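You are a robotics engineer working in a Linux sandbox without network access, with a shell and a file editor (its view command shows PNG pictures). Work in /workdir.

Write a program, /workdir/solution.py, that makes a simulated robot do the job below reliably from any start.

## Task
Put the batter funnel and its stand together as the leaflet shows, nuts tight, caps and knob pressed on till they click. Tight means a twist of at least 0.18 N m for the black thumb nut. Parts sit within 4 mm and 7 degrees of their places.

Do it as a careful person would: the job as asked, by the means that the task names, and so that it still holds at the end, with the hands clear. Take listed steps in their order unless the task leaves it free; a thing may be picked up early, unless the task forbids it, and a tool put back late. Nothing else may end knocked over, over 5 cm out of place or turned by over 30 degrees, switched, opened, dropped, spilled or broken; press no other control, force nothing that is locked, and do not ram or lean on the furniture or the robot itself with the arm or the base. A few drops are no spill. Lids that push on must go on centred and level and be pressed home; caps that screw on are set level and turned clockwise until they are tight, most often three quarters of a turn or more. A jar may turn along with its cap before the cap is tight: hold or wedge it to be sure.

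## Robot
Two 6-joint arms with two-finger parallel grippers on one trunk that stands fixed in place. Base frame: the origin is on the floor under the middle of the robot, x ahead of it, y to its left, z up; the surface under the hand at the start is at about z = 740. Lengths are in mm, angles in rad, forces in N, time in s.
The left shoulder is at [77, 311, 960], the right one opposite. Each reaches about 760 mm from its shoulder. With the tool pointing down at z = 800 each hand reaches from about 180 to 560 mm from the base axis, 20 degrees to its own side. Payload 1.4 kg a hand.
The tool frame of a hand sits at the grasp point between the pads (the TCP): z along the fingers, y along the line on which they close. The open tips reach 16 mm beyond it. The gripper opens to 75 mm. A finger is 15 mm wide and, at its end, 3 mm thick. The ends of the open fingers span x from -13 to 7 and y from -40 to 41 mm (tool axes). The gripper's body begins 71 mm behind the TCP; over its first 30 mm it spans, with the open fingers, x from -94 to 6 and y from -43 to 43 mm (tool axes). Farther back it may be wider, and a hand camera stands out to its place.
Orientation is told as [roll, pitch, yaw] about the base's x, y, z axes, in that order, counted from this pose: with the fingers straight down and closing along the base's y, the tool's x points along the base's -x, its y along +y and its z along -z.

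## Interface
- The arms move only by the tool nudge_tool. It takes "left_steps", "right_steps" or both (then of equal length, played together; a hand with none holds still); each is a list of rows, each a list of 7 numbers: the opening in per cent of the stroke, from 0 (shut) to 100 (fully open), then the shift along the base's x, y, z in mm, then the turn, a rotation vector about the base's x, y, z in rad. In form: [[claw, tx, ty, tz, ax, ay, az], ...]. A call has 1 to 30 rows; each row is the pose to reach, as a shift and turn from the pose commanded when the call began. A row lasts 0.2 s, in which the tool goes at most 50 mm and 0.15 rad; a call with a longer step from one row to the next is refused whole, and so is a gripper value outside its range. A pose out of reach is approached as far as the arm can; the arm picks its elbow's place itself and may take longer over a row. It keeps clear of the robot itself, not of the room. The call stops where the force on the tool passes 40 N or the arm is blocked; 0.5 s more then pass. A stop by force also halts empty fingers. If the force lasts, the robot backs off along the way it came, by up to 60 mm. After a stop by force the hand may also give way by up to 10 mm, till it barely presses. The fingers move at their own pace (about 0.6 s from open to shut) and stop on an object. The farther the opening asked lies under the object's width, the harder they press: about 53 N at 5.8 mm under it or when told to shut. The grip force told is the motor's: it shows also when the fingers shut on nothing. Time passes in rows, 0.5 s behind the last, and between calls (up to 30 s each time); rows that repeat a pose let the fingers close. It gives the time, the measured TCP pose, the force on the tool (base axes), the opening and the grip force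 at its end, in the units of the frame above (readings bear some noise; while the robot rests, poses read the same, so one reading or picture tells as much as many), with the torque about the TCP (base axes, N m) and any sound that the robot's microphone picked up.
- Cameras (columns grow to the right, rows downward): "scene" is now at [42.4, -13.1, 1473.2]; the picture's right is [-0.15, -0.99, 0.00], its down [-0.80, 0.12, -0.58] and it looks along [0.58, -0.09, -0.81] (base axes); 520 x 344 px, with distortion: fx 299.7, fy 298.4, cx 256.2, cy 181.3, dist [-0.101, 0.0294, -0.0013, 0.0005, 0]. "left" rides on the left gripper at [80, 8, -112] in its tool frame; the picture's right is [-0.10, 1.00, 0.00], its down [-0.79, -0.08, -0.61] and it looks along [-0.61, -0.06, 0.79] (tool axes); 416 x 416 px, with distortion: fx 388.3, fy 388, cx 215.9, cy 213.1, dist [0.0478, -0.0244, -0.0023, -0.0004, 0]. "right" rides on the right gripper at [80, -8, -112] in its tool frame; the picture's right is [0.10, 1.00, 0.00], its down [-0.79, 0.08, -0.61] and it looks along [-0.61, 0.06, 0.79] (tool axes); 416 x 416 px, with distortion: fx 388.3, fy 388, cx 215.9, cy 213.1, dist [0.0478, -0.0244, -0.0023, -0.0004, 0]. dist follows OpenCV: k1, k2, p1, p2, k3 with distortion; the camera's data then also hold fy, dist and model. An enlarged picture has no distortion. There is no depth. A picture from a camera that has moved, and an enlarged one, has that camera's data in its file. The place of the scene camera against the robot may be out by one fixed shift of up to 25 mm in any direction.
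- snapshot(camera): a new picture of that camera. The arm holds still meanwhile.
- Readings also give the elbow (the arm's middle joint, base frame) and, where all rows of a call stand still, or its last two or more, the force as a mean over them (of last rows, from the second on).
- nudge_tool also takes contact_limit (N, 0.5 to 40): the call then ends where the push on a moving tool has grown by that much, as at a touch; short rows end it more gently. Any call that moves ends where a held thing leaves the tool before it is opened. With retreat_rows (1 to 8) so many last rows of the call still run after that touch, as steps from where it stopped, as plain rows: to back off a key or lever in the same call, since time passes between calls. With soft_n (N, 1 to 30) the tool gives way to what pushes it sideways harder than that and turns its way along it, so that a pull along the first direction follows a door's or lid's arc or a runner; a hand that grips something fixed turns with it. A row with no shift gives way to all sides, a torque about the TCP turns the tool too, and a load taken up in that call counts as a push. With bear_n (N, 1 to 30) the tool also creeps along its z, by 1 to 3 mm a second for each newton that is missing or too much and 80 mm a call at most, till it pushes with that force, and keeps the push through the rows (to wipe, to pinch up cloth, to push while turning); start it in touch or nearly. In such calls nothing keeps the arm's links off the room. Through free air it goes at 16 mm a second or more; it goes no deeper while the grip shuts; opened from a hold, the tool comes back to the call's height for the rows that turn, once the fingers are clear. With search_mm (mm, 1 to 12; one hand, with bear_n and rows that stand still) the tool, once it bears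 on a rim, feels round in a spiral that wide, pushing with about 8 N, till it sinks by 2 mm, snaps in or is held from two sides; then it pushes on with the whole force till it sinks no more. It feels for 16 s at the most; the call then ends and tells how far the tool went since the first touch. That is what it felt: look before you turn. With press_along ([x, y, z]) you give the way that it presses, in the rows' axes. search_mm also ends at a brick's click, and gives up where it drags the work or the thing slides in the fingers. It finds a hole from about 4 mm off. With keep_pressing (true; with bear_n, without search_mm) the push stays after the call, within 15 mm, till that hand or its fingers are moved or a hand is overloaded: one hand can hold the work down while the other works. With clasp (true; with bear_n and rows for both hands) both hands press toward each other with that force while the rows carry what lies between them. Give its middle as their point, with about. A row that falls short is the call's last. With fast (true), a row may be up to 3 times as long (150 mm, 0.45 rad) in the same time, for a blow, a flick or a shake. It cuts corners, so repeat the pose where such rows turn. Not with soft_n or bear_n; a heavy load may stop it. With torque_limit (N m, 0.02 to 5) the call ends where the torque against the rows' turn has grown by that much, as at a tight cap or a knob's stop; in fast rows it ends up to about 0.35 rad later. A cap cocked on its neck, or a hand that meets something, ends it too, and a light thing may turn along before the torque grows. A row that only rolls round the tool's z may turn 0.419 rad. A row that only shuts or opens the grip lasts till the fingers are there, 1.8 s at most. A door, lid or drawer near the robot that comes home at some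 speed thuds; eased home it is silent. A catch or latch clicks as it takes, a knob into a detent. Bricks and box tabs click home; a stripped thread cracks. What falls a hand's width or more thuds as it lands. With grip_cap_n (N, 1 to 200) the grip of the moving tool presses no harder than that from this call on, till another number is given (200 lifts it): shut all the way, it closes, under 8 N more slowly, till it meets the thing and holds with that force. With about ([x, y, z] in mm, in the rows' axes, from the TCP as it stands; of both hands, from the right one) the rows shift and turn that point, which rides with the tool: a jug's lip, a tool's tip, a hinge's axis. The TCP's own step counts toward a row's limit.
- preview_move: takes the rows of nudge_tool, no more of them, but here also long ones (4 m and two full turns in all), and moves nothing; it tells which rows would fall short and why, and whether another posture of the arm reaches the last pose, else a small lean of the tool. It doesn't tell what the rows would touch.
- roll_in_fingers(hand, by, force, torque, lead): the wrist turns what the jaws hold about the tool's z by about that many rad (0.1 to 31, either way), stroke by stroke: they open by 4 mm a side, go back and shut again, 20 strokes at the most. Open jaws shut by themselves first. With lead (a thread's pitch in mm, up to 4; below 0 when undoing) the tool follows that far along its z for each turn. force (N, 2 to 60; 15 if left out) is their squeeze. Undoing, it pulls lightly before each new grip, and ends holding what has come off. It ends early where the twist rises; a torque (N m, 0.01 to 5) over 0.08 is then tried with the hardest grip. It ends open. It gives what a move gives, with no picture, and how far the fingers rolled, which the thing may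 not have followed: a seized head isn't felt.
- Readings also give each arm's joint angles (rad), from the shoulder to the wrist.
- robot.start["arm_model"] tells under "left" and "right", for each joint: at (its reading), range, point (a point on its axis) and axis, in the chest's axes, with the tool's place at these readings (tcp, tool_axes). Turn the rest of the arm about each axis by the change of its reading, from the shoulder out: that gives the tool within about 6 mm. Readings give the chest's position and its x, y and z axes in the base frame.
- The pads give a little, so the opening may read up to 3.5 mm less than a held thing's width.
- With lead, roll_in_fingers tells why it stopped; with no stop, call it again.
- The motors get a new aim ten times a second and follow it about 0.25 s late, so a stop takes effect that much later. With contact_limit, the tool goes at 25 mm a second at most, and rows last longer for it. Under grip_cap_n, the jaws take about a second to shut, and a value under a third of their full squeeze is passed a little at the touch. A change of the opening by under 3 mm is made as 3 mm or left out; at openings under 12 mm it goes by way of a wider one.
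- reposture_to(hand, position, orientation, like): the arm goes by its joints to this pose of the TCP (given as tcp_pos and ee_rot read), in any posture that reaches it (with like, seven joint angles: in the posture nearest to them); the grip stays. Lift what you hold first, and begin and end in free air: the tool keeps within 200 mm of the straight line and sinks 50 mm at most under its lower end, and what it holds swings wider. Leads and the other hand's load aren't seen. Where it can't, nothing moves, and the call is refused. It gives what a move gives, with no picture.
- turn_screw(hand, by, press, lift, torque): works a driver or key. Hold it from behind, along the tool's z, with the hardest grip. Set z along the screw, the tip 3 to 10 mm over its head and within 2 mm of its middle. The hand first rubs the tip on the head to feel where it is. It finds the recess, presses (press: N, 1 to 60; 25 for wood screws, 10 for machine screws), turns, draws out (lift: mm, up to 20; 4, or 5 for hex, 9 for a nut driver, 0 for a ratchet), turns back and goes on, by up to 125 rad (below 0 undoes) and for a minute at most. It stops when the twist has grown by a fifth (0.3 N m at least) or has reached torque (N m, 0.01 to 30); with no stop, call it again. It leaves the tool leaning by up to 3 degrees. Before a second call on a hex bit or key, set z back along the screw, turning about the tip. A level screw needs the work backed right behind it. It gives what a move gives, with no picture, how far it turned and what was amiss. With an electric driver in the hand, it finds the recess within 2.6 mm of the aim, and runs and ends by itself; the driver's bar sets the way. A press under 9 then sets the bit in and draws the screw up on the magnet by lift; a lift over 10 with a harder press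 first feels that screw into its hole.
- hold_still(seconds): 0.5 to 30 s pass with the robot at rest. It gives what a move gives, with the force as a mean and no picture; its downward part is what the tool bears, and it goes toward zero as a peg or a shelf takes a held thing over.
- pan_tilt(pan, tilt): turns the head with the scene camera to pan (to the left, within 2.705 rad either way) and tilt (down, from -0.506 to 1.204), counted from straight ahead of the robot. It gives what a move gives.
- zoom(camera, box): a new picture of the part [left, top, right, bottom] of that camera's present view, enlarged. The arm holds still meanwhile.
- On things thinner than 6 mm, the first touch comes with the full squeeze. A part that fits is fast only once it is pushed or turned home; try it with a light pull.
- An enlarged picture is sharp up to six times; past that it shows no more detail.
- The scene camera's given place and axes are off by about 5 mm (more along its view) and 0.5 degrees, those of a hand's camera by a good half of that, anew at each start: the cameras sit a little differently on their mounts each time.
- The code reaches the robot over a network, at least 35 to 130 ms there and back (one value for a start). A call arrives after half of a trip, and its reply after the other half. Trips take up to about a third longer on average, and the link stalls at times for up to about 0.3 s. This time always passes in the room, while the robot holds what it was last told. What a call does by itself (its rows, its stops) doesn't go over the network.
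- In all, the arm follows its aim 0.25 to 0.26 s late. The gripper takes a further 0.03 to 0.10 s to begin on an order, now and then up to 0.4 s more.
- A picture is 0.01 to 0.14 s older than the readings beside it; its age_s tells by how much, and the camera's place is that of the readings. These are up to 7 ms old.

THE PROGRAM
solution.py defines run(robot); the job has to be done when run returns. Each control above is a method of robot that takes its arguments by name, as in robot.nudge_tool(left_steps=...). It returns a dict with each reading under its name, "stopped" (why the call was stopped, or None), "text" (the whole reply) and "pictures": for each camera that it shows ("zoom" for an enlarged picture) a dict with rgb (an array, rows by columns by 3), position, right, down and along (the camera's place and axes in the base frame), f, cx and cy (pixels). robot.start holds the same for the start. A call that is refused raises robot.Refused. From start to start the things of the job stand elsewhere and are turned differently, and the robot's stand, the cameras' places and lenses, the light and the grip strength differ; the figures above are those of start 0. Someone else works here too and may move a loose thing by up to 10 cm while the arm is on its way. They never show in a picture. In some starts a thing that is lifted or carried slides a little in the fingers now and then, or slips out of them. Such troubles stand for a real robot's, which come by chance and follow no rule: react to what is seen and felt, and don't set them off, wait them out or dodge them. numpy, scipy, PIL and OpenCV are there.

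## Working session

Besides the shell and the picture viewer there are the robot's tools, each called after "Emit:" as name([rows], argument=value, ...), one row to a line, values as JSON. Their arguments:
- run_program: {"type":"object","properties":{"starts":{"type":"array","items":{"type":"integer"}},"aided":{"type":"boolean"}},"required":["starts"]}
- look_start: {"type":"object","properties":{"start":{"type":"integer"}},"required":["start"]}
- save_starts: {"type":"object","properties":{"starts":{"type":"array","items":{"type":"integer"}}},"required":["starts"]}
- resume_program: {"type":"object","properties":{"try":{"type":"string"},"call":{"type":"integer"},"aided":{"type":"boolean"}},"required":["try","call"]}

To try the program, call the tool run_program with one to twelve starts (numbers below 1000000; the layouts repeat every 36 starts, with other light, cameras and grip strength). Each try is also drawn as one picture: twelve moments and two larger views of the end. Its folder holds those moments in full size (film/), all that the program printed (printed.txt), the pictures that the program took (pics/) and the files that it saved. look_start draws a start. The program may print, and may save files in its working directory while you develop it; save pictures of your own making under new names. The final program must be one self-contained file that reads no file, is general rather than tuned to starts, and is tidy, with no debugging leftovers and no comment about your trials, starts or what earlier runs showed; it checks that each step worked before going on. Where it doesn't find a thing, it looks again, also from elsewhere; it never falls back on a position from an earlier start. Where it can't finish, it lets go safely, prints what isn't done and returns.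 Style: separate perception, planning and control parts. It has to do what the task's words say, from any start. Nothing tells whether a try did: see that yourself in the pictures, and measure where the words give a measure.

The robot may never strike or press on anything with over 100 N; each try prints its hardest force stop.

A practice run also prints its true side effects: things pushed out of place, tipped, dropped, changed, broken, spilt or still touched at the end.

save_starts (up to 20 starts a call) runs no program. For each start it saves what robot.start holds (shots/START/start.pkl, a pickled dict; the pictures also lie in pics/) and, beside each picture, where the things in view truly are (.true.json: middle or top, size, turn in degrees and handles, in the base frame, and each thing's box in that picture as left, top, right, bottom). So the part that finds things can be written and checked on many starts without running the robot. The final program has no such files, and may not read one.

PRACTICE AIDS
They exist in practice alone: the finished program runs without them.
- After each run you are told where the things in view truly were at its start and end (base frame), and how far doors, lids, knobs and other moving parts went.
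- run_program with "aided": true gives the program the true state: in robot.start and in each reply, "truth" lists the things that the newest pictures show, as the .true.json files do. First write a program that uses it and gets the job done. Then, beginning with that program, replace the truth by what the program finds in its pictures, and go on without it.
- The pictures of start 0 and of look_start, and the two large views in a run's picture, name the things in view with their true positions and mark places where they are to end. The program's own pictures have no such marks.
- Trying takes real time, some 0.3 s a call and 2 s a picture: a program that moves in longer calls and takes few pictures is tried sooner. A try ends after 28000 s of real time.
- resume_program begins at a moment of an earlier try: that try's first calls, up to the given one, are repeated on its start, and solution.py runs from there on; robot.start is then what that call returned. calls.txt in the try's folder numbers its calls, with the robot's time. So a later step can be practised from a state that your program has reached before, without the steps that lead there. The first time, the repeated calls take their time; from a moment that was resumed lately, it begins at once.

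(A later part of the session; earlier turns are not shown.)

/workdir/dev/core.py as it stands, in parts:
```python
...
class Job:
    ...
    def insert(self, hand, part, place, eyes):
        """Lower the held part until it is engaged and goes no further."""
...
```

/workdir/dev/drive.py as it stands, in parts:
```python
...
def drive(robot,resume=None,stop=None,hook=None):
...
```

```bash
cd /workdir; cat src/h_control.py src/i_job.py
```

```text
# ======================================================================================
# Control: the robot, its hands and cameras
# ======================================================================================

ARM_FOOT = {"left": np.array([60.0, 300.0, 0.0]), "right": np.array([60.0, -300.0, 0.0])}
JOINT_FRICTION = np.array([5.0, 16.0, 10.0, 8.5, 6.0, 7.5]) / 1000
JOINT_STIFFNESS = np.array([80.0, 80.0, 80.0, 10.0, 10.0, 10.0])


class Trouble(Exception):
    """A move or a step went otherwise than planned."""


def camera_pose(data):
    U, _, V = np.linalg.svd(np.array([data["right"], data["down"], data["along"]]).T)
    return pose(U @ V, data["position"])


def zoom_box(view, points, margin, least=70):
    """The part of a camera's view, of the view's own proportions, that shows these points with a margin (mm)."""
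    u = view.project(points)
    span = np.ptp(u, axis=0) + 2 * margin * view.f[0] / max(np.mean(view.depth(points)), 60)
    size = view.size * np.clip((span / view.size).max(), least / view.size[0], 1)
    corner = np.clip((u.min(0) + u.max(0) - size) / 2, 0, view.size - size)
    return None if size[0] > 0.85 * view.size[0] else np.r_[corner, corner + size]


def eased(length, top=46.0):
    """The shares of a way that rows reach which start and end slowly."""
    for count in itertools.count(1):
        k = np.arange(count)
        steps = np.minimum(np.minimum(14 + 16 * k, 7 + 13 * k[::-1]), top)
        if steps.sum() >= length:
            return np.cumsum(steps) / steps.sum()


class Hand:
    """One arm with its gripper and camera. Its moves are told as true poses of the tool in the world.

    The joints are springs with friction: each one trails its aim by its friction, on the side it came from.
    """

    def __init__(self, rig, side):
        self.rig, self.side = rig, side
        self.foot = ARM_FOOT[side] + rig.reply["chest position"]
        self.tool = ArmErrors(rig.belief, rig.base, self.foot, self.joints_read())
        self.lens = rig.reply["pictures"][side]
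        self.mounts = [inverse(self.pose_read()) @ camera_pose(self.lens)]
        self.camera = Frame(rig.belief, self.mounts[0], spread(3.0, 0.005), self.tool)
        self.aim = self.tool.q
        self.friction = JOINT_FRICTION
        self.opening = FULL_OPENING
        self.load = None

    def pose_read(self):
        reply = self.rig.reply
        return pose(Rotation.from_euler("xyz", reply[self.side + "_ee_rot"]).as_matrix() @ FINGERS_DOWN,
                    reply[self.side + "_tcp_pos"])

    def joints_read(self):
        return solve_joints(moved(self.pose_read(), -self.foot), clip=True)

    @property
    def T(self):
        return self.tool.T

    @property
    def width(self):
        return self.rig.reply[self.side + "_grip_width"]

    @property
    def shape(self):
        return hand_shape(round(self.width))

    def balls(self):
        """Balls that cover the hand and what it holds."""
        balls = hand_balls(round(self.width))
        if self.load is None:
            return balls
        skin = apply(self.load.value, self.load.shape.skin[::len(self.load.shape.skin) // 180 + 1])
        return np.vstack([balls, np.c_[skin, np.ones(len(skin))]])

    def view(self):
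        return Lens(self.lens, self.camera)

    def picture(self, box=None):
        data = self.rig.photograph(self.side, box)
        seen = camera_pose(data)
        if len(self.mounts) < 12:
            self.mounts.append(inverse(self.pose_read()) @ seen)
        mount = pose(Rotation.from_matrix([m[:3, :3] for m in self.mounts]).mean().as_matrix(),
                     np.mean(self.mounts, 0)[:3, 3])
        self.tool.read(solve_joints(moved(seen @ inverse(mount), -self.foot), clip=True))
        return Picture(data, self.camera)

    def play(self, aims, **options):
        """Send the motors through these aims, a row for each, or more where they lie far apart."""
        rows, last = [], self.aim
        for q in aims:
            if not joint_room(q) > -0.03:
                raise Trouble("a pose is out of reach")
            rows += list(np.linspace(last, q, int(travel(last, q) / 48) + 2)[1:])
            last = q
        for first in range(0, len(rows), 30):
            start, batch = chain(self.aim)[0], np.array(rows[first:first + 30])
            steps = [[self.opening / FULL_OPENING * 100, *(T[:3, 3] - start[:3, 3]),
                      *rotvec(T[:3, :3] @ start[:3, :3].T)] for T in chain(batch)[0]]
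            reply = self.rig.call("nudge_tool", **{self.side + "_steps": np.array(steps).tolist()}, **options)
            self.aim = self.tool.q if reply["stopped"] else batch[-1]
            if reply["stopped"]:
                raise Trouble(reply["stopped"])

    def follow(self, path, free=True):
        """Go through these motor angles, leading each joint by its friction. Free moves tell what the lead is."""
        q0, lead = self.tool.q, self.aim - self.tool.q
        aims, way, last, turned_at = [], np.zeros(6), q0, q0
        for q in path:
            going = np.abs(q - last) > 0.0008
            turned_at = np.where(going & (np.sign(q - last) != way), last, turned_at)
            way, last = np.where(going, np.sign(q - last), way), np.where(going, q, last)
            aims.append(np.clip(q + np.where(way != 0, way * self.friction, lead), JOINT_LOW - 0.02, JOINT_HIGH + 0.02))
        self.play(aims)
        trace('follow', self.side, free, q0, lead, way, path[-1], self.aim, self.tool.q, len(path))  #DEV
        if free:
            q = self.tool.q
            turned_back = (way * lead < -0.8 * self.friction) & (np.abs(q - q0).max() < 0.15)
            self.friction = np.clip(self.friction - 0.15 * turned_back * way * (q - path[-1]),
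                                    0.4 * JOINT_FRICTION, 2 * JOINT_FRICTION)
            self.aim = q + np.where(way * (q - turned_at) > 0.003, way * self.friction,
                                    np.clip(self.aim - q, -self.friction, self.friction))

    def travel_through(self, corners):
        path, last = [], self.tool.q
        for q in corners:
            path += list(last + eased(travel(last, q))[:, None] * (q - last))
            last = q
        self.follow(path)

    def slide(self, poses, step=14.0, free=True):
        """Go in straight lines through these poses."""
        path, last = [], self.T
        for T in poses:
            length = max(np.linalg.norm(T[:3, 3] - last[:3, 3]), 200 * np.linalg.norm(rotvec(T[:3, :3] @ last[:3, :3].T)))
            path += [self.tool.joints_for(between(last, T, share))
                     for share in np.linspace(0, 1, int(length / step) + 2)[1:]]
            last = T
        self.follow(path, free)

    def offset(self, goal, point):
        """The shift of a point of the tool and the tool's turn that lead to the goal."""
        return np.r_[apply(goal, point) - apply(self.T, point), rotvec(goal[:3, :3] @ self.T[:3, :3].T)]

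    def nudge(self, goal, point, weights, free=True):
        """One small step toward the goal, made by those joints that will carry it out most surely."""
        q, lead = self.tool.q, self.aim - self.tool.q
        root = np.kron(np.eye(2), self.tool.root()[:3, :3])
        J, wanted = weights[:, None] * (root @ jacobian(q, point)), weights * self.offset(goal, point)
        best = (np.inf, None)
        for used in itertools.product((0, 1), repeat=6):
            step = np.linalg.solve((J * used).T @ (J * used) + 25 * np.eye(6), (J * used).T @ wanted)
            doubt = (0.0007 + 0.13 * np.abs(np.sign(step) * self.friction - lead)) * used
            cost = ((J @ step - wanted) ** 2).sum() + ((J * doubt) ** 2).sum()
            if cost < best[0]:
                best = (cost, step)
        self.follow([q + best[1]], free)

    def steer(self, goal, point, lever, tolerance, tries=5):
        """Bring a point of the tool to where the goal has it; a turn counts as a shift at the lever's length."""
        weights = np.array([1, 1, 0.4, lever, lever, lever])
        for _ in range(tries):
            if np.linalg.norm(weights * self.offset(goal, point)) < tolerance:
                break
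            self.nudge(goal, point, weights)
        trace('steer', self.side, self.offset(goal, point) * [1, 1, 1, 1e3, 1e3, 1e3], _)  #DEV

    def give_for(self, force, point, torque=(0, 0, 0)):
        """How far the aims must lie beyond the joints for the tool to press with a force (N) and a torque (N m)."""
        R = self.tool.root()[:3, :3]
        return jacobian(self.tool.q, point).T @ np.r_[force @ R / 1000, torque @ R] / JOINT_STIFFNESS

    def press(self, force, point, rows=4):
        """Press with a point of the tool, rising to this force."""
        give = self.give_for(force, point)
        self.play([self.tool.q + share * give for share in [*np.linspace(0, 1, rows + 1)[1:], 1]])

    def relax(self):
        self.play([self.tool.q])

    def open(self, width):
        self.opening = min(width, FULL_OPENING)
        self.play([self.aim])

    def shut(self, squeeze):
        self.opening = 0.0
        self.play([self.aim], grip_cap_n=squeeze if squeeze < 50 else 200)


class Rig:
    """The robot: its latest readings, the belief about it, its head and hands."""

    def __init__(self, robot):
        self.robot, self.reply = robot, robot.start
        self.belief = Belief()
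        self.base = Frame(self.belief, np.eye(4), np.zeros((6, 6)))
        self.head = Frame(self.belief, np.eye(4), np.zeros((6, 6)), self.base)
        self.lens = robot.start["pictures"]["scene"]
        self.hands = [Hand(self, side) for side in ARM_FOOT]

    def other(self, hand):
        return self.hands[hand is self.hands[0]]

    def call(self, name, **arguments):
        try:
            self.reply = getattr(self.robot, name)(**arguments)
        except self.robot.Refused as refusal:
            raise Trouble(f"the robot refused: {refusal}") from refusal
        for hand in self.hands:
            hand.tool.read(hand.joints_read())
        return self.reply

    def photograph(self, camera, box=None):
        if box is None:
            return self.robot.snapshot(camera=camera)["pictures"][camera]
        return self.robot.zoom(camera=camera, box=[int(v) for v in box])["pictures"]["zoom"]

    def turn_head(self, pan, tilt):
        self.call("pan_tilt", pan=float(pan), tilt=float(tilt))
        data = self.photograph("scene")
        self.head.reset(self.base.T @ camera_pose(data), spread(14.0, 0.01), self.base)
        return Picture(data, self.head)

    def view(self):
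        return Lens(self.lens, self.head)

    def picture(self, box=None):
        return Picture(self.photograph("scene", box), self.head)
# ======================================================================================
# Control: fetching and fitting the parts
# ======================================================================================

PARKED = {"left": np.array([0.75, 0.0, 1.62, 1.23, 0, 0]), "right": np.array([-0.75, 0.0, 1.62, 1.23, 0, 0])}
CLUTTER = Solid(Shape(hulls=[box(TABLE_EDGE, 500, -720, 720, TABLE_Z - 40, BOARD_Z + 22)]))


class Job:
    def __init__(self, robot):
        self.rig = Rig(robot)
        self.scene = Scene(self.rig)
        self.fitted = {"plate": self.scene.plate}

    # ---- Moving about ----

    def room(self, hand, wider=0.0):
        other = self.rig.other(hand)
        centres, radii = arm_balls(other.tool, other.tool.q[None], other.balls())
        return Room(hand.tool, hand.balls() + [0, 0, 0, wider], self.scene.obstacles() + [CLUTTER], (centres[0], radii))

    def park(self, hand):
        if np.abs(hand.tool.q - PARKED[hand.side]).max() > 0.1:
            corners = self.room(hand).route(PARKED[hand.side])
            if corners is None:
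                raise Trouble(f"the {hand.side} arm has no free way back")
            hand.travel_through(corners)

    def go(self, hand, q, then=(), wider=0.0):
        """Take a free way to these joint angles; the other arm makes room for them and for the poses that follow."""
        room, other = self.room(hand, wider), self.rig.other(hand)
        ahead = np.nan_to_num([q, *(hand.tool.joints_for(T) for T in then)])
        if gaps_between(*arm_balls(hand.tool, ahead, room.balls), *room.other).min() < 35:
            self.park(other)
        corners = self.room(hand, wider).route(q)
        if corners is None:
            self.park(other)
            corners = self.room(hand, wider).route(q)
        if corners is None:
            raise Trouble(f"the {hand.side} arm has no free way")
        hand.travel_through(corners)

    # ---- Getting the bearings ----

    def prepare(self):
        rig, scene = self.rig, self.scene
        for hand in rig.hands:
            tips = Body(rig.belief, OPEN_FINGERTIPS, np.eye(4), FIXED, hand.tool)
            hand.travel_through([PARKED[hand.side]])
            scene.look(hand, [tips]).accept(0.35)
        picture = rig.turn_head(0.0, 1.1)
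        board = find_board(picture)
        if board is None:
            raise Trouble("the board isn't in sight")
        rig.base.reset(inverse(board), spread([15, 15, 3], [0.002, 0.002, 0.03]))
        for points in (None, apply(scene.plate.T, PLATE.corners)):
            if not scene.look(rig, [scene.plate, scene.board], points).accept():
                raise Trouble("the foot plate isn't on the board")
        self.survey()
        for hand in rig.hands:
            self.calibrate(hand)

    def survey(self):
        """Find the parts."""
        trace('survey', self)  #DEV

    def calibrate(self, hand):
        """Learn the arm's errors from views of the plate in varied postures."""
        tools, q = camera_poses(hand.tool, hand.camera.value, self.scene.plate.T[:3, 3], (300, 380, 460), (-0.2, 0.2, 0.6))
        self.park(self.rig.other(hand))
        q = q[(self.room(hand, 25).gaps(q) > 20) & (np.abs(q[:, 5]) < 1.6) & (tools[:, 2, 3] > 880)]
        seen = []
        for _ in range(8):
            goal = q[cdist(q, seen).min(1).argmax() if seen else np.abs(q[:, 4:]).sum(1).argmin()]
            self.go(hand, goal, wider=25.0 if len(seen) < 2 else 5.0)
            if self.scene.look(hand, [self.scene.plate]).accept(0.55):
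                seen.append(goal)
            else:
                q = q[np.abs(q - goal).max(1) > 0.2]
            if len(seen) == 5:
                return
        raise Trouble(f"the {hand.side} camera doesn't find the plate")

    # ---- Fetching ----

    def target(self, place, part=None):
        """The place's pose, turned by the symmetry that lies nearest to the part's pose."""
        carrier = self.fitted[place.carrier].T
        T = pose(self.scene.plate.T[:3, :3], apply(carrier, place.at))
        if KINDS[place.kind].turns:
            T[:3, :3] = carrier[:3, :3]
        if part is None:
            return T
        if part.kind.turns == 0:
            return pose(swing(part.T[:3, 2], T[:3, 2]) @ part.T[:3, :3], T[:3, 3])
        options = T @ part.kind.symmetries
        return options[(options[:, :3, :3] * part.T[:3, :3]).sum((1, 2)).argmax()]

    def reach(self, hand, part, grips, T, lift=30.0, extra=0.0):
        return Reach(hand.tool, part.kind, grips, T, lift, self.scene.floors, self.scene.obstacles(part), extra)

    def plan(self, part, place):
        """The hand that is to take the part, the tool's pose for that, and the stopover if it can't go straight home."""
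        grips, hands = grips_for(part.kind), self.rig.hands
        awkward = np.where((grips.pitch > -0.4) & (grips.pitch < 1.7), 1.5 * np.abs(grips.pitch - place.pitch), np.inf)
        start = Stop([self.reach(hand, part, grips, part.T) for hand in hands])
        goal = Stop([self.reach(hand, part, grips, self.target(place), place.clear, awkward) for hand in hands])
        cost, hand, tool, stop = cheapest_way(start, [], goal, grips.row)
        if hand is None:
            stopovers = [Stop([self.reach(hand, part, grips, T) for hand in hands], leeway)
                         for T, leeway in resting_places(self.scene, part)]
            cost, hand, tool, stop = cheapest_way(start, stopovers, goal, grips.row)
        if hand is None:
            raise Trouble("no hand can bring it there")
        trace('plan', part.kind.name, hands[hand].side, round(cost, 1), np.degrees(np.arccos(-tool[2, 2])).round(), stop is goal)  #DEV
        return hands[hand], tool, None if stop is goal else stop

    def pick(self, hand, part, tool):
        """Look at the part from close by and take it. Returns False if it lies otherwise than was planned for."""
        grip, width, before = inverse(part.T) @ tool, part.kind.holds[0][2], part.T
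        hand.opening = min(width + SPARE_OPENING, FULL_OPENING)
        self.go(hand, hand.tool.joints_for(way_out(tool)[-1]), [tool])
        part.lay(part.T, 3.0, 0.08, 0.025)
        if not self.scene.look(hand, [part], apply(part.T, part.shape.corners), 12).accept(0.5):
            raise Trouble("it isn't where it was seen")
        way, point = way_out(part.T @ grip), PAD
        hand.slide([way[3], way[2], way[1]])
        hand.steer(way[1], point, 25, 1.2)
        hand.slide([moved(way[0], 2 * EZ)], 5)
        hand.steer(way[0], point, 25, 1.0, 2)
        hand.shut(part.kind.squeeze)
        trace('grip', hand.width, self.rig.reply[hand.side + '_gripper_force'])  #DEV
        if not width - 5 < hand.width < width + 5:
            hand.open(width + SPARE_OPENING)
            hand.slide(way[1:])
            raise Trouble("the fingers missed it")
        hand.load, part.state = part, "held"
        part.hand_over(hand.tool, part.play(1.0, 0.03, about=apply(grip, PAD)))
        part.value = moved(part.value, -apply(part.value @ grip, PAD)[1] * EY)
        hand.slide([moved(hand.T, 32 * EZ)])
        return True

    # ---- Fitting ----

    def watch(self, hand, focus, bodies):
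        """Bring the other hand's camera to where it sees these bodies from the side. Returns that hand, or None."""
        helper = self.rig.other(hand)
        helper.opening = FULL_OPENING
        for q in side_views(helper, self.room(helper), hand.camera.T[:3, 3], focus, bodies, self.scene.blockers())[:3]:
            corners = self.room(helper).route(q)
            if corners is not None:
                helper.travel_through(corners)
                return helper
        return None

    def sight(self, eye, part, place):
        """Measure the held part against what it is to meet."""
        mates = [self.fitted[name] for name in (place.carrier, *place.guides)]
        if place.lever > 50:
            points = apply(part.T, part.shape.corners)
        else:
            tip = apply(part.T, place.tip)
            points = [tip + min(part.shape.high[2], 60) * EZ, apply(self.target(place), place.tip) + (place.entry - 12) * EZ]
        fit = self.scene.look(eye, [part, *mates], points, part.shape.high[0] * (place.lever < 50) + 14)
        return fit.score_of(part) > 0.4 and fit.accept(0.4)

    def bring(self, hand, part, place):
        """Hold the part over its place and measure it there. Returns the cameras that see it."""
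        grip = inverse(part.value)
        tool = self.reach(hand, part, grips_like(part.kind, grip, 0), self.target(place), place.clear).best()
        if tool is None:
            raise Trouble("this grip doesn't reach the place")
        self.go(hand, hand.tool.joints_for(moved(tool, place.clear * EZ)), [tool])
        if part.T[2, 2] < 0:
            part.reset(part.T @ part.kind.symmetries[-1], FIXED, hand.tool)
        part.loosen(part.play([2.0, 0.4, 2.0], [0.015, 0.06, 0.015], hand.T[:3, :3], apply(grip, PAD)))
        seen = self.sight(hand, part, place)
        helper = self.watch(hand, apply(part.T, place.tip) - 6 * EZ, [part, self.fitted[place.carrier]])
        eyes = [hand] if helper is None else [hand, helper]
        if not (helper is not None and self.sight(helper, part, place) or seen):
            raise Trouble("it isn't in the fingers")
        return eyes

    def height(self, part, place):
        return (apply(part.T, place.tip) - apply(self.target(place, part), place.tip))[2]

    def over(self, part, place, height, aside=(0, 0)):
        """The tool's pose that has the held part this high over its place."""
        return moved(self.target(place, part), [*aside, height]) @ inverse(part.value)

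    def insert(self, hand, part, place, eyes):
        """Lower the held part until it is engaged and goes no further."""
        for aside in ((0, 0), (0, 0), (1.2, 0), (-0.6, 1), (-0.6, -1)):
            hand.slide([self.over(part, place, place.entry + 8)])
            hand.steer(self.over(part, place, place.entry + 6), apply(part.value, place.tip), place.lever, 1.2, 3)
            for eye in eyes:
                self.sight(eye, part, place)
            hand.steer(self.over(part, place, place.entry + 2.5, aside), apply(part.value, place.tip), place.lever, 0.6)
            depth = min(place.entry, 6.0)
            hand.slide([self.over(part, place, place.entry - depth - 2, aside)], 2.5, free=False)
            trace('entered', self.height(part, place), hand.offset(self.over(part, place, 0), apply(part.value, place.tip)))  #DEV
            if self.height(part, place) < place.entry - depth / 2:
                hand.slide([self.over(part, place, -2)], 6, free=False)
                trace('down', self.height(part, place), self.rig.reply[hand.side + '_wrist_force'])  #DEV
                return
        raise Trouble("it doesn't go in")

    def let_go(self, hand, part):
        hand.relax()
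        part.hand_over(None, FIXED)
        hand.load, part.state = None, "loose"
        hand.open(part.kind.holds[0][2] + SPARE_OPENING)
        hand.slide(way_out(hand.T)[2:])

    def fit(self, place):
        part = next(p for p in self.scene.parts if p.kind.name == place.kind and p.state == "loose")
        hand, tool, stopover = self.plan(part, place)
        self.pick(hand, part, tool)
        eyes = self.bring(hand, part, place)
        self.insert(hand, part, place, eyes)
        if place.finish == "click":
            for force in (10, 20, 30):
                hand.press(-force * EZ, apply(part.value, part.shape.middle))
                trace('press', force, self.height(part, place), self.rig.reply['text'].splitlines()[-2:], self.rig.reply[hand.side + '_wrist_force'])  #DEV
        self.let_go(hand, part)
        part.hand_over(self.fitted[place.carrier], part.play(1.5, 0.03))
        for eye in eyes:
            self.scene.look(eye, [part, self.fitted[place.carrier]], apply(part.T, part.shape.corners)).accept()
        trace('fitted', place.name, part.value[:3, 3] - place.at, part.T[:3, 2])  #DEV
        part.state, self.fitted[place.name] = "fitted", part
```

```bash
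cd /workdir; cat dev/drive.py lk.py dev/tools.py build.py; cat dev/ba2.py; ls runs
```

```text
"""dev driver: logging, checkpoints, truth-fed survey"""
import core, pickle, time, os, glob, sys, traceback
from tools import *
STATE=dict(n=0,looks=0,follow=[],job=None,t0=time.time(),truth={})
def log(*a):
    j=STATE['job']; t=j.rig.reply['time_s'] if j else 0
    with open('log.txt','a') as f: print(f"[{STATE['n']} {t:.0f}s]",*a,file=f)
class Wrap:
    def __init__(s,r): s.r=r; s.start=r.start; s.Refused=r.Refused
    def __getattr__(s,name):
        def f(**k):
            rep=getattr(s.r,name)(**k); STATE['n']+=1
            if rep.get('stopped'): log('STOPPED',rep['stopped'])
            odd=[l for l in rep['text'].splitlines() if name not in('zoom','snapshot') and not l.startswith(('time_s','left_','right_','chest','head','left joints','right joints','stops so'))]
            if odd and not rep.get('stopped'): log('TEXT',' | '.join(odd)[:300])
            if 'truth' in rep: STATE['last_truth']=rep['truth']
            return rep
        return f
def name_of(b): return b.kind.name if hasattr(b,'kind') else [k for k,v in vars(core).items() if v is b.shape][0]
def trace(tag,*a):
    if tag=='follow': STATE['follow'].append(a); return
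    if tag=='look':
        pic,bodies,blockers,fit=a; k=STATE['looks']=STATE['looks']+1; os.makedirs('looks',exist_ok=True)
        side=[h.side for h in STATE['job'].rig.hands if h.camera is pic.camera]
        B=pic.camera.belief; saved=B.save(); before=[inverse(pic.camera.T)@b.T for b in bodies]
        if fit.change is not None: B.restore(saved,fit.change)
        pic.T=pic.camera.T; rgb=pic.rgb; pic.rgb=bright(rgb); im=overlay(pic,bodies,blockers,px=7); pic.rgb=rgb
        mv=[np.linalg.norm(apply(inverse(pic.T)@b.T,b.shape.middle)-apply(o,b.shape.middle)) for b,o in zip(bodies,before)]
        B.restore(saved); pic.T=pic.camera.T
        im=np.ascontiguousarray(im[::-1,::-1] if side else im); cv2.putText(im,f"{k} {fit.score:.2f}",(4,20),0,.6,(255,255,0),2); save_img(f'looks/{k:03d}.jpg',im)
        log(f'look {k}',side[0][0] if side else 'head',f'{fit.score:.2f} s{fit.surprise:.1f}',*[f"{name_of(b)}:{fit.score_of(b):.2f}/{len(fit.hits.get(b,()))}/{m:.1f}" for b,m in zip(bodies,mv)]); return
    if tag=='survey': return truth_survey(a[0])
    log(tag,*a)
core.trace=trace
def truth_survey(job):
    rig,scene=job.rig,job.scene; things={}; tiles=[]
    X=np.array([(x,y,745) for x in(-215,240) for y in(-520,0,520)]); u=rig.view().project(X); lo=np.maximum(u.min(0),0); hi=np.minimum(u.max(0),[520,344])
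    for x in np.linspace(lo[0],hi[0]-150,int(np.ceil((hi[0]-lo[0]-150)/136))+1):
        for y in np.linspace(lo[1],hi[1]-100,int(np.ceil((hi[1]-lo[1]-100)/86))+1):
            tiles.append(freeze(rig.picture([x,y,x+150,y+100])))
            for t in STATE.get('last_truth',[]): things[t['name'],tuple(t['centre'])]=t
    pickle.dump((tiles,list(things.values()),rig.base.T),open('survey.pkl','wb'))
    names={'stand leg':'leg','leg cap':'cap','steel batter funnel':'funnel','valve spring':'spring','valve bridge':'bridge','black thumb nut':'thumb nut','valve knob':'knob'}
    ring=[t for t in things.values() if t['name']=='carrier ring'][0]['centre']; O=np.array([ring[0]+22,ring[1]-310,0.]); log('O',O,rig.base.T[:3,3])
    for t in sorted(things.values(),key=lambda t:t['centre'][1]):
        p=[p for p in scene.parts if p.kind.name==names.get(t['name'],t['name']) and p.state=='missing']
        if not p: continue
        c=np.array(t['centre'])-O; R=turning(EZ,np.radians(t['yaw']+90))
        p[0].lay(pose(R,c-R@p[0].shape.middle),2,.05)
        if t['tilt']: log('tilted',t)
    log('missing',[p.kind.name for p in scene.parts if p.state=='missing'])
SHARED={id(v):('g',k) for k,v in vars(core).items() if isinstance(v,Shape)}; SHARED.update({id(v):('k',k) for k,v in KINDS.items()}); SHARED.update({id(v):('p',k) for k,v in enumerate(PLACES)})
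class P(pickle.Pickler):
    def persistent_id(s,o): return ('r',0) if isinstance(o,Wrap) else SHARED.get(id(o))
def checkpoint(job,tag):
    os.makedirs('ck',exist_ok=True); job.rig.reply={k:v for k,v in job.rig.reply.items() if k!='pictures'}
    with open(f"ck/{STATE['n']:04d}_{tag}.pkl",'wb') as f: P(f).dump((job,STATE['n'],STATE['looks']))
    log('CHECKPOINT',tag,f"real {time.time()-STATE['t0']:.0f} cpu {time.process_time():.0f}")
def load(path,robot):
    class U(pickle.Unpickler):
        def persistent_load(s,i): return robot if i[0]=='r' else {'g':vars(core),'k':KINDS,'p':PLACES}[i[0]][i[1]]
    job,STATE['n'],STATE['looks']=U(open(path,'rb')).load(); return job
def drive(robot,resume=None,stop=None,hook=None):
    robot=Wrap(robot)
    try:
        if robot.start['time_s']>0: job=STATE['job']=load(glob.glob('/workdir/runs/'+resume)[0],robot)
        else:
            job=STATE['job']=Job(robot); job.prepare()
        if hook: return hook(job)
        for k,place in enumerate(PLACES[:stop]):
            if place.name not in job.fitted:
                checkpoint(job,str(k)); log('=====',place.name); job.fit(place)
        checkpoint(job,'end')
    except Exception:
        log(traceback.format_exc()); print('failed')
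    finally: pickle.dump(STATE['follow'],open('follow.pkl','wb'))
import sys,glob,cv2,numpy as np
d=glob.glob('/workdir/runs/'+sys.argv[1])[-1]; ids=[]
for a in sys.argv[2].split(','):
    ids+=list(range(int(a.split('-')[0]),int(a.split('-')[-1])+1))
size=int(sys.argv[3]) if len(sys.argv)>3 else 300; cols=min(len(ids),1500//size)
M=np.zeros((size*((len(ids)+cols-1)//cols),size*cols,3),np.uint8)
    im=cv2.imread(f'{d}/looks/{i:03d}.jpg')
    if im is None: continue
    im=cv2.resize(im,(size,size*im.shape[0]//im.shape[1]),interpolation=cv2.INTER_AREA); M[k//cols*size:k//cols*size+im.shape[0],k%cols*size:k%cols*size+size]=im
cv2.imwrite('/workdir/pics/a.png',M)
from core import *
import pickle, time, os
np.set_printoptions(precision=2,suppress=True,linewidth=200)
def overlay(pic,bodies,others=(),scale=1,px=5):
    im=cv2.resize(np.ascontiguousarray(pic.rgb),None,fx=scale,fy=scale,interpolation=cv2.INTER_CUBIC)
    for b in bodies:
        E=visible_edges(pic,b,list(bodies)+list(others),px/scale)
        for (x,y),f in zip((pic.project(apply(b.T,E[:,:3]))+.5)*scale-.5,E[:,9]):
            cv2.circle(im,(int(x*16),int(y*16)),11,(0,255,0) if f else (0,200,255),-1,cv2.LINE_AA,4)
    return im
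def save_img(f,im): cv2.imwrite(f,np.ascontiguousarray(im[:,:,::-1]))
def tile(ims,cols,f='/workdir/pics/a.png',scale=1):
    h=max(i.shape[0] for i in ims);w=max(i.shape[1] for i in ims)
    M=np.zeros((h*((len(ims)+cols-1)//cols),w*cols,3),np.uint8)
    for k,i in enumerate(ims): M[k//cols*h:k//cols*h+i.shape[0],k%cols*w:k%cols*w+i.shape[1]]=i
    if scale!=1: M=cv2.resize(M,None,fx=scale,fy=scale,interpolation=cv2.INTER_AREA if scale<1 else cv2.INTER_CUBIC)
    save_img(f,M)
class Fixed:
    def __init__(s,T,shape=None): s.T=T; s.shape=shape
def freeze(pic):
    return dict(rgb=pic.rgb,f=pic.f[0],fy=pic.f[1],cx=pic.centre[0],cy=pic.centre[1],dist=pic.dist,T=pic.camera.T)
def thaw(d): return Picture(d,Fixed(d['T'].copy()))
def bright(im):
    return np.clip((im/np.percentile(im,99))**0.65*245,0,255).astype(np.uint8)
import glob,sys
src='\n\n'.join(open(f).read().rstrip('\n')+'\n' for f in sorted(glob.glob('/workdir/src/*.py')))
open('/workdir/dev/core.py','w').write('def trace(*a): pass\n'+src)
final=''.join(l for l in src.splitlines(True) if not l.rstrip().endswith('#DEV'))
compile(final,'final','exec')
open('/workdir/dev/final.py','w').write(final)
if 'final' in sys.argv: open('/workdir/solution.py','w').write(final)
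print(len(final.splitlines()),'lines')
from tools import *
class PB:
    def __init__(s,fn,par,T,sig=(2,0.0),free=None):
        s.fn=fn; s.par=par; s.T=T; s.sig=np.sqrt(np.diag(spread(*sig))); s.free=list(par) if free is None else free; s.shape=fn(par)
def ba(views,reaches=(10,8,6,4,3,3,2,2),par_sig=1.0,px=3,cam_sig=(0.7,.002),coarse=True,extra=()):
    """views: (pic, bodies)"""
    bodies=[]
    for v in views:
        for b in v[1]:
            if b not in bodies: bodies.append(b)
    N=6*len(views); idx={}
    for b in bodies:
        idx[id(b)]=N;N+=6
        for k in b.free:
            if (id(b.par),k) not in idx: idx[id(b.par),k]=N;N+=1
    cs=np.sqrt(np.diag(spread(*cam_sig))); total=np.zeros(N)
    piv=[p.T@pose(p=[0,0,140]) for p,_ in views]
    if coarse:
        for i,(pic,bs) in enumerate(views):
            parts=[]
            for b in bs:
                E=visible_edges(pic,b,bs,5)
                if len(E)<3: continue
                u,n,m=edge_geometry(pic,b.T,E); parts.append((u,n,-m@adjoint(inverse(b.T)@piv[i])*cs*1.6))
            x=search_offset(pic,*[np.vstack([p[k] for p in parts]) for k in range(3)])*1.6
            pic.T=piv[i]@small_pose(x*cs)@inverse(piv[i])@pic.T; total[6*i:6*i+6]+=x
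    for reach in reaches:
        rows=[]; alt={id(b):[b.fn({**b.par,k:b.par[k]+1e-3}) for k in b.free] for b in bodies}
        for i,(pic,bs) in enumerate(views):
            for b in bs:
                E=visible_edges(pic,b,list(bs)+list(extra),px)
                if len(E)<3: continue
                u,n,m=edge_geometry(pic,b.T,E); G=np.einsum('ni,nij->nj',n,m)
                r=reach*(1 if pic.f[0]>1000 else .6); r=max(1.5,round(r*2)/2)
                off,w=pic.nearest_edges(u,n,r)
                cols=[*range(6*i,6*i+6),*range(idx[id(b)],idx[id(b)]+6)]; J=[-G@adjoint(inverse(b.T)@piv[i])*cs,G*b.sig]
                e=apply(inverse(b.T),pic.T[:3,3]); step=px*np.linalg.norm(e-b.shape.middle)/pic.f[0]
                from scipy.spatial import cKDTree
                for k,sh in zip(b.free,alt[id(b)]):
                    E2=sh.edges(e,step); dd,j=cKDTree(np.c_[E2[:,:3],E2[:,6:9]]).query(np.c_[E[:,:3],E[:,6:9]])
                    d=(E2[j,:3]-E[:,:3])/1e-3; d[np.abs(d).max(1)>60]=0
                    cols.append(idx[id(b.par),k]); J.append((d*G[:,:3]).sum(1)[:,None]*par_sig)
                rows.append((np.array(cols),np.hstack(J),off,w*.3,r/4))
        x=np.zeros(N)
        for _ in range(5):
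            H=np.eye(N);r=-total.copy()
            for c,J,off,w,s in rows:
                ww=w/(1+((off-J@x[c])/s)**2); H[np.ix_(c,c)]+=J.T@(J*ww[:,None]); r[c]+=J.T@(ww*off)
            x=np.linalg.solve(H,r)
        total+=x
        for i,(pic,bs) in enumerate(views): pic.T=piv[i]@small_pose(x[6*i:6*i+6]*cs)@inverse(piv[i])@pic.T
        done=set()
        for b in bodies:
            b.T=b.T@small_pose(b.sig*x[idx[id(b)]:idx[id(b)]+6])
            for k in b.free:
                if (id(b.par),k) not in done: b.par[k]+=par_sig*x[idx[id(b.par),k]]; done.add((id(b.par),k))
        for b in bodies: b.shape=b.fn(b.par)
    seen=set()
    for b in bodies:
        if id(b.par) not in seen: print('  ',{k:round(float(v),2) for k,v in b.par.items()},b.T[:3,3])
        seen.add(id(b.par))
def lathe(text):
    def fn(p): return Shape([(0,0,eval(text,dict(p,fillet=fillet)))])
    return fn
def fillet(r,z,rad,top=True):
    a=np.linspace(0,np.pi/2,5)
    return [(r-rad+rad*np.cos(t),z-rad+rad*np.sin(t)) for t in a] if top else [(r-rad+rad*np.sin(t),z+rad-rad*np.cos(t)) for t in a]
def show(views,f='../pics/a.png',cols=5,size=360):
    ims=[]
    for p,bs in views:
        rgb=p.rgb; p.rgb=bright(rgb); a=overlay(p,bs,px=7); p.rgb=rgb
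        a=a[::-1,::-1] if a.shape[0]==a.shape[1] else a
        ims.append(cv2.resize(np.ascontiguousarray(a),(size,size*a.shape[0]//a.shape[1]),interpolation=cv2.INTER_AREA))
    tile(ims,cols,f)
002_start1
003_start0
004_start0
005_start0
005_start1
006_start0
006_start1
006_start15
006_start2
007_start0
007_start1
007_start15
007_start6
008_start13
```

```bash
cd /workdir; ls runs/008_start13 runs/008_start13/ck pics start0 start0/pics; tail -40 runs/008_start13/log.txt | cut -c1-220; cat solution.py
```

```text
pics:
a.png
b.png
c.png

runs/008_start13:
calls.txt
ck
film
film.png
follow.pkl
log.txt
looks
pics
printed.txt
solution.py
survey.pkl

runs/008_start13/ck:
0035_0.pkl
0065_1.pkl
0097_2.pkl
0127_3.pkl
0154_4.pkl
0182_5.pkl
0222_6.pkl
0249_end.pkl

start0:
pics

start0/pics:
000_left.json
000_left.png
000_right.json
000_right.png
000_scene.json
000_scene.png
[182 207s] plan leg left 6.1 30.0 True
[184 212s] look 50 l 0.93 s1.3 leg:0.93/190/3.6
[186 214s] steer left [-0.69  0.46  1.12  6.41  1.54  2.38] 1
[189 217s] steer left [ 1.38  0.74  1.89 -9.66 -6.65 -3.72] 1
[190 219s] grip 10.7 27.0
[194 231s] look 51 l 0.92 s2.4 leg:0.88/185/0.6 PLATE:1.00/104/1.3
[196 235s] look 52 r 0.83 s3.2 leg:0.89/157/2.5 PLATE:0.80/397/1.7
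[200 238s] steer left [-0.56  1.75 -1.11  0.31  1.52 -2.45] 2
[201 238s] look 53 l 0.89 s2.2 leg:0.84/178/0.0 PLATE:0.99/102/0.4
[202 238s] look 54 r 0.85 s1.7 leg:0.93/169/0.4 PLATE:0.82/411/0.3
[207 243s] steer left [ -0.42   0.7    1.19 -10.57  -2.21  -5.51] 4
[208 244s] entered 23.70750528750432 [ -4.24   4.21 -23.71   0.01   0.01   0.  ]
[212 247s] steer left [-0.75 -0.94  0.02 -8.46 13.67 -6.58] 2
[213 247s] look 55 l 0.76 s2.7 leg:0.62/182/0.1 PLATE:0.98/111/0.6
[214 247s] look 56 r 0.71 s3.0 leg:0.49/169/0.8 PLATE:0.80/416/0.2
[215 248s] steer left [ 0.01 -0.15 -0.66 -1.88 14.07 -6.44] 1
[216 250s] entered 17.616233750844003 [ -1.66   0.9  -17.62   0.     0.01  -0.  ]
[217 251s] down 0.1525791922742883 [0.1, -0.3, 1.6]
[221 255s] look 57 l 0.87 s1.0 leg:0.84/138/0.9 PLATE:0.92/86/0.2
[222 255s] look 58 r 0.86 s2.0 leg:0.89/162/0.7 PLATE:0.85/495/0.2
[222 255s] fitted right leg [0.15 0.41 0.13] [-0. -0.  1.]
[222 255s] CHECKPOINT 6 real 282 cpu 13
[222 255s] ===== carrier ring
[222 255s] plan carrier ring left 7.4 30.0 True
[224 260s] look 59 l 0.66 s0.9 carrier ring:0.66/419/0.7
[225 262s] steer left [-0.35  0.96 -0.68  4.1   4.28 -0.13] 0
[227 264s] steer left [ 0.54  0.34 -0.33  2.07  0.83  4.69] 1
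[228 265s] grip 11.8 52.0
[231 271s] look 60 l 0.70 s2.2 carrier ring:0.62/390/3.8 PLATE:1.00/53/1.0 leg:0.00/0/0.9 leg:0.00/0/0.8 leg:0.89/83/0.9
[233 273s] look 61 r 0.75 s4.4 carrier ring:0.65/518/2.0 PLATE:0.99/100/1.9 leg:0.82/91/1.8 leg:0.78/72/1.6 leg:0.93/86/1.6
[235 275s] steer left [-0.17  0.45 -2.41 -2.16  5.41  0.26] 1
[236 275s] look 62 l 0.64 s2.2 carrier ring:0.54/389/0.1 PLATE:1.00/48/0.6 leg:0.00/0/0.5 leg:0.00/0/0.5 leg:0.95/81/0.5
[237 275s] look 63 r 0.73 s2.6 carrier ring:0.63/515/0.6 PLATE:0.99/99/0.3 leg:0.81/91/0.3 leg:0.75/72/0.3 leg:0.91/86/0.2
[242 279s] steer left [ 0.31 -0.11  0.26  2.09 14.04 -6.11] 4
[243 280s] entered 5.828394182951911 [-0.39 -0.84 -5.83 -0.    0.01 -0.01]
[244 282s] down 1.1407478673679634 [1.8, -1.9, 4.0]
[248 285s] look 64 l 0.67 s2.8 carrier ring:0.65/403/3.2 PLATE:1.00/27/0.8
[249 285s] look 65 r 0.65 s3.8 carrier ring:0.60/602/2.0 PLATE:0.98/99/0.1
[249 285s] fitted carrier ring [ 0.42 -0.52  0.43] [-0. -0.  1.]
[249 285s] CHECKPOINT end real 323 cpu 16
import sys
sys.path.insert(0,'/workdir/dev')
from drive import *
def run(robot): drive(robot,stop=7)
```

View /workdir/start0/pics/000_scene.png

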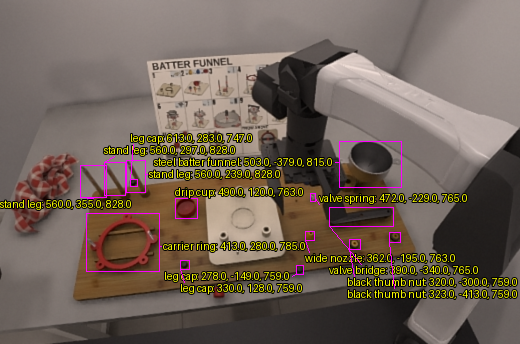

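```bash
cd /workdir; python3 build.py; cat > solution.py <<'E'
import sys
sys.path.insert(0,'/workdir/dev')
from drive import *
def run(robot): drive(robot,resume='008_start13/ck/0249_end.pkl',stop=14)
E
tail -3 runs/008_start13/calls.txt | cut -c1-200
```

```text
1747 lines
247 285.1 s nudge_tool
248 285.1 s snapshot
249 285.4 s snapshot
```

Emit:
resume_program(try="008_start13", call=249, aided=true)

```text
start 13: the program ran to its end; ended at 327 s after 41 calls; force stops 0; side effects: none; picture: runs/009_start13/film.png
truly, at the start (base frame, mm): stand leg middle [560.0, 347.0, 828.0], turned -90.0 degrees; stand leg middle [560.0, 289.0, 828.0], turned -90.0 degrees; drip cup middle [287.0, 300.0, 763.0], turned 82.0 degrees; narrow nozzle middle [362.0, 197.0, 763.0], turned 5.0 degrees; wide nozzle middle [278.0, 0.0, 763.0], turned -15.0 degrees; carrier ring middle [413.0, 330.0, 785.0], turned -90.0 degrees; steel batter funnel middle [493.0, -332.0, 815.0], turned -97.0 degrees; valve rod middle [550.0, -135.0, 832.0], turned -90.0 degrees; valve bridge middle [390.0, -290.0, 765.0], turned -90.0 degrees; leg cap middle [265.0, 145.0, 747.0], turned -96.0 degrees; leg cap middle [580.0, 193.0, 759.0], turned -110.0 degrees; leg cap middle [282.0, 40.0, 759.0], turned 117.0 degrees; black thumb nut middle [301.0, -385.0, 759.0], turned -106.0 degrees; valve knob middle [464.0, -175.0, 763.0], turned 163.0 degrees; enamel foot plate middle [422.0, 20.0, 771.0], turned -90.0 degrees; bamboo parts board middle [435.0, 20.0, 758.0], turned -90.0 degrees
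truly, at the end (base frame, mm): stand leg middle [381.0, -34.0, 842.0], turned -148.0 degrees; stand leg middle [381.0, 74.0, 842.0], turned -134.0 degrees; stand leg middle [511.0, 20.0, 842.0], turned -119.0 degrees; drip cup middle [434.0, 20.0, 777.0], turned 0.0 degrees; narrow nozzle middle [337.0, 44.0, 777.0], turned -29.0 degrees; wide nozzle middle [337.0, -3.0, 777.0], turned -17.0 degrees; carrier ring middle [444.0, 20.0, 925.0], turned -90.0 degrees; steel batter funnel middle [493.0, -332.0, 815.0], turned -97.0 degrees; valve rod middle [550.0, -135.0, 832.0], turned -90.0 degrees; valve bridge middle [390.0, -290.0, 765.0], turned -90.0 degrees; leg cap middle [265.0, 145.0, 747.0], turned -96.0 degrees; leg cap middle [580.0, 193.0, 759.0], turned -110.0 degrees; leg cap middle [511.0, 20.0, 916.0], turned 180.0 degrees; black thumb nut middle [301.0, -385.0, 759.0], turned -106.0 degrees; valve knob middle [464.0, -175.0, 763.0], turned 163.0 degrees; enamel foot plate middle [423.0, 20.0, 771.0], turned -90.0 degrees
failed
```

```bash
cd /workdir; cat runs/009_start13/log.txt | cut -c1-260
```

```text
[249 285s] CHECKPOINT 7 real 292 cpu 1
[249 285s] ===== cap on the far leg
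[249 285s] plan cap left 8.5 30.0 True
[251 289s] look 66 l 0.72 s1.0 cap:0.72/133/0.8
[252 290s] steer left [-0.28  0.88 -1.53  2.8   5.4  -1.06] 0
[254 292s] steer left [ 0.03 -0.54  0.93 -2.88 -2.08  5.48] 1
[255 293s] grip 17.0 51.8
[258 300s] look 67 l 0.48 s5.6 cap:0.67/80/2.1 leg:0.79/53/3.3 carrier ring:0.43/566/3.1
[260 301s] look 68 r 0.53 s3.2 cap:0.76/55/0.8 leg:0.98/73/1.4 carrier ring:0.45/550/1.4
[262 303s] steer left [ 0.65 -0.29 -1.52  0.03 -0.91 -3.78] 1
[263 303s] look 69 l 0.34 s2.3 cap:0.73/74/0.1 leg:0.20/55/0.2 carrier ring:0.30/593/0.4
[264 303s] look 70 r 0.49 s2.6 cap:0.53/58/0.2 leg:0.97/78/0.2 carrier ring:0.42/562/0.2
[269 307s] steer left [-0.76 -1.83  1.51 -3.87 -0.79 -8.91] 4
[270 309s] entered 9.775853298320158 [-3.32  3.14 -9.78  0.01  0.02  0.  ]
[273 311s] steer left [-0.15 -0.38 -1.82 -1.8  -7.93  8.76] 2
[274 311s] look 71 l 0.41 s2.8 cap:0.67/72/0.1 leg:0.89/55/0.8 carrier ring:0.33/577/0.9
[275 311s] look 72 r 0.48 s1.9 cap:0.68/57/0.3 leg:0.96/78/0.1 carrier ring:0.39/556/0.1
[280 315s] steer left [  1.21  -1.23   4.39 -15.95 -25.94   5.51] 4
[281 316s] entered 3.0630321816680635 [-1.87  1.41 -3.06  0.    0.   -0.  ]
[282 317s] down 2.0974939082423134 [2.4, -2.4, 0.4]
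[283 319s] press 10 -0.8925563444478257 ['chest axes: [[1.0, 0.0, 0.0001], [0.0, 1.0, 0.0], [-0.0001, 0.0, 1.0]]', 'head pan, tilt: [0.002, 1.1]'] [0.3, -0.8, 8.3]
[284 319s] TEXT heard: snap
[284 320s] press 20 -5.171806361645508 ['head pan, tilt: [0.002, 1.1]', 'heard: snap'] [1.9, -1.2, 17.5]
[285 322s] press 30 -14.357021851035483 ['chest axes: [[1.0, 0.0, 0.0004], [0.0, 1.0, 0.0], [-0.0004, 0.0, 1.0]]', 'head pan, tilt: [0.002, 1.1]'] [-0.3, 0.0, 25.8]
[289 326s] look 73 l 0.97 s2.2 cap:0.97/96/1.8 leg:1.00/12/0.7
[290 326s] look 74 r 0.95 s2.0 cap:0.93/103/1.2 leg:1.00/38/0.1
[290 326s] fitted cap on the far leg [-0.14  0.16  0.02] [ 0.01 -0.03  1.  ]
[290 326s] CHECKPOINT 8 real 359 cpu 3
[290 326s] ===== cap on the left leg
[290 326s] Traceback (most recent call last):
  File "/workdir/dev/drive.py", line 72, in drive
    checkpoint(job,str(k)); log('=====',place.name); job.fit(place)
                                                     ~~~~~~~^^^^^^^
  File "/workdir/dev/core.py", line 1745, in fit
    hand, tool, stopover = self.plan(part, place)
                           ~~~~~~~~~^^^^^^^^^^^^^
  File "/workdir/dev/core.py", line 1639, in plan
    for T, leeway in resting_places(self.scene, part)]
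                     ^^^^^^^^^^^^^^
NameError: name 'resting_places' is not defined
```

```bash
cd /workdir; grep -n "missing\|tilted" runs/008_start13/log.txt | cut -c1-400; sed -i 's/def drive(robot,resume=None,stop=None,hook=None):/def drive(robot,resume=None,stop=None,hook=None,skip=()):/; s/if place.name not in job.fitted:/if place.name not in job.fitted and k not in skip:/' dev/drive.py
cat > solution.py <<'E'
import sys
sys.path.insert(0,'/workdir/dev')
from drive import *
def run(robot): drive(robot,resume='008_start13/ck/0249_end.pkl',stop=14,skip=(7,8,9))
E
```

```text
6:[14 6s] tilted {'name': 'black thumb nut', 'centre': [604.0, -323.0, 752.0], 'size': [26.0, 26.0, 14.0], 'yaw': -139.0, 'tilt': 62, 'foot_top_z': [733.0, 771.0]}
7:[14 6s] missing []
```

Emit:
resume_program(try="008_start13", call=249, aided=true)

```text
start 13: the program ran to its end; ended at 289 s after 2 calls; force stops 0; side effects: none; picture: runs/010_start13/film.png
truly, at the start (base frame, mm): stand leg middle [560.0, 347.0, 828.0], turned -90.0 degrees; stand leg middle [560.0, 289.0, 828.0], turned -90.0 degrees; drip cup middle [287.0, 300.0, 763.0], turned 82.0 degrees; narrow nozzle middle [362.0, 197.0, 763.0], turned 5.0 degrees; wide nozzle middle [278.0, 0.0, 763.0], turned -15.0 degrees; carrier ring middle [413.0, 330.0, 785.0], turned -90.0 degrees; steel batter funnel middle [493.0, -332.0, 815.0], turned -97.0 degrees; valve rod middle [550.0, -135.0, 832.0], turned -90.0 degrees; valve bridge middle [390.0, -290.0, 765.0], turned -90.0 degrees; leg cap middle [265.0, 145.0, 747.0], turned -96.0 degrees; leg cap middle [580.0, 193.0, 759.0], turned -110.0 degrees; leg cap middle [282.0, 40.0, 759.0], turned 117.0 degrees; black thumb nut middle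 [301.0, -385.0, 759.0], turned -106.0 degrees; valve knob middle [464.0, -175.0, 763.0], turned 163.0 degrees; enamel foot plate middle [422.0, 20.0, 771.0], turned -90.0 degrees; bamboo parts board middle [435.0, 20.0, 758.0], turned -90.0 degrees
truly, at the end (base frame, mm): stand leg middle [381.0, -34.0, 842.0], turned -148.0 degrees; stand leg middle [382.0, 74.0, 842.0], turned -135.0 degrees; stand leg middle [511.0, 20.0, 842.0], turned -120.0 degrees; drip cup middle [434.0, 20.0, 777.0], turned 0.0 degrees; narrow nozzle middle [337.0, 44.0, 777.0], turned -29.0 degrees; wide nozzle middle [337.0, -3.0, 777.0], turned -17.0 degrees; carrier ring middle [444.0, 20.0, 925.0], turned -90.0 degrees; steel batter funnel middle [434.0, -307.0, 793.0], turned -146.0 degrees; valve rod middle [550.0, -135.0, 832.0], turned -90.0 degrees; valve spring middle [338.0, -168.0, 765.0], turned -42.0 degrees; valve bridge middle [388.0, -290.0, 765.0], turned -92.0 degrees; leg cap middle [265.0, 145.0, 747.0], turned -96.0 degrees; leg cap middle [282.0, 40.0, 759.0], turned 117.0 degrees; black thumb nut middle [604.0, -323.0, 752.0], turned -139.0 degrees; black thumb nut middle [301.0, -385.0, 759.0], turned -106.0 degrees; valve knob middle [464.0, -175.0, 763.0], turned 163.0 degrees
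failed
```

```bash
cd /workdir; cat runs/010_start13/log.txt | cut -c1-260; python3 lk.py 010_start13 66 416
```

```text
[249 285s] CHECKPOINT 10 real 0 cpu 1
[249 285s] ===== funnel
[249 285s] plan funnel right 6.8 30.0 True
[251 289s] look 66 r 0.23 s1.4 funnel:0.23/308/1.0
[251 289s] Traceback (most recent call last):
  File "/workdir/dev/drive.py", line 72, in drive
    checkpoint(job,str(k)); log('=====',place.name); job.fit(place)
                                                     ~~~~~~~^^^^^^^
  File "/workdir/dev/core.py", line 1746, in fit
    self.pick(hand, part, tool)
    ~~~~~~~~~^^^^^^^^^^^^^^^^^^
  File "/workdir/dev/core.py", line 1653, in pick
    raise Trouble("it isn't where it was seen")
core.Trouble: it isn't where it was seen
```

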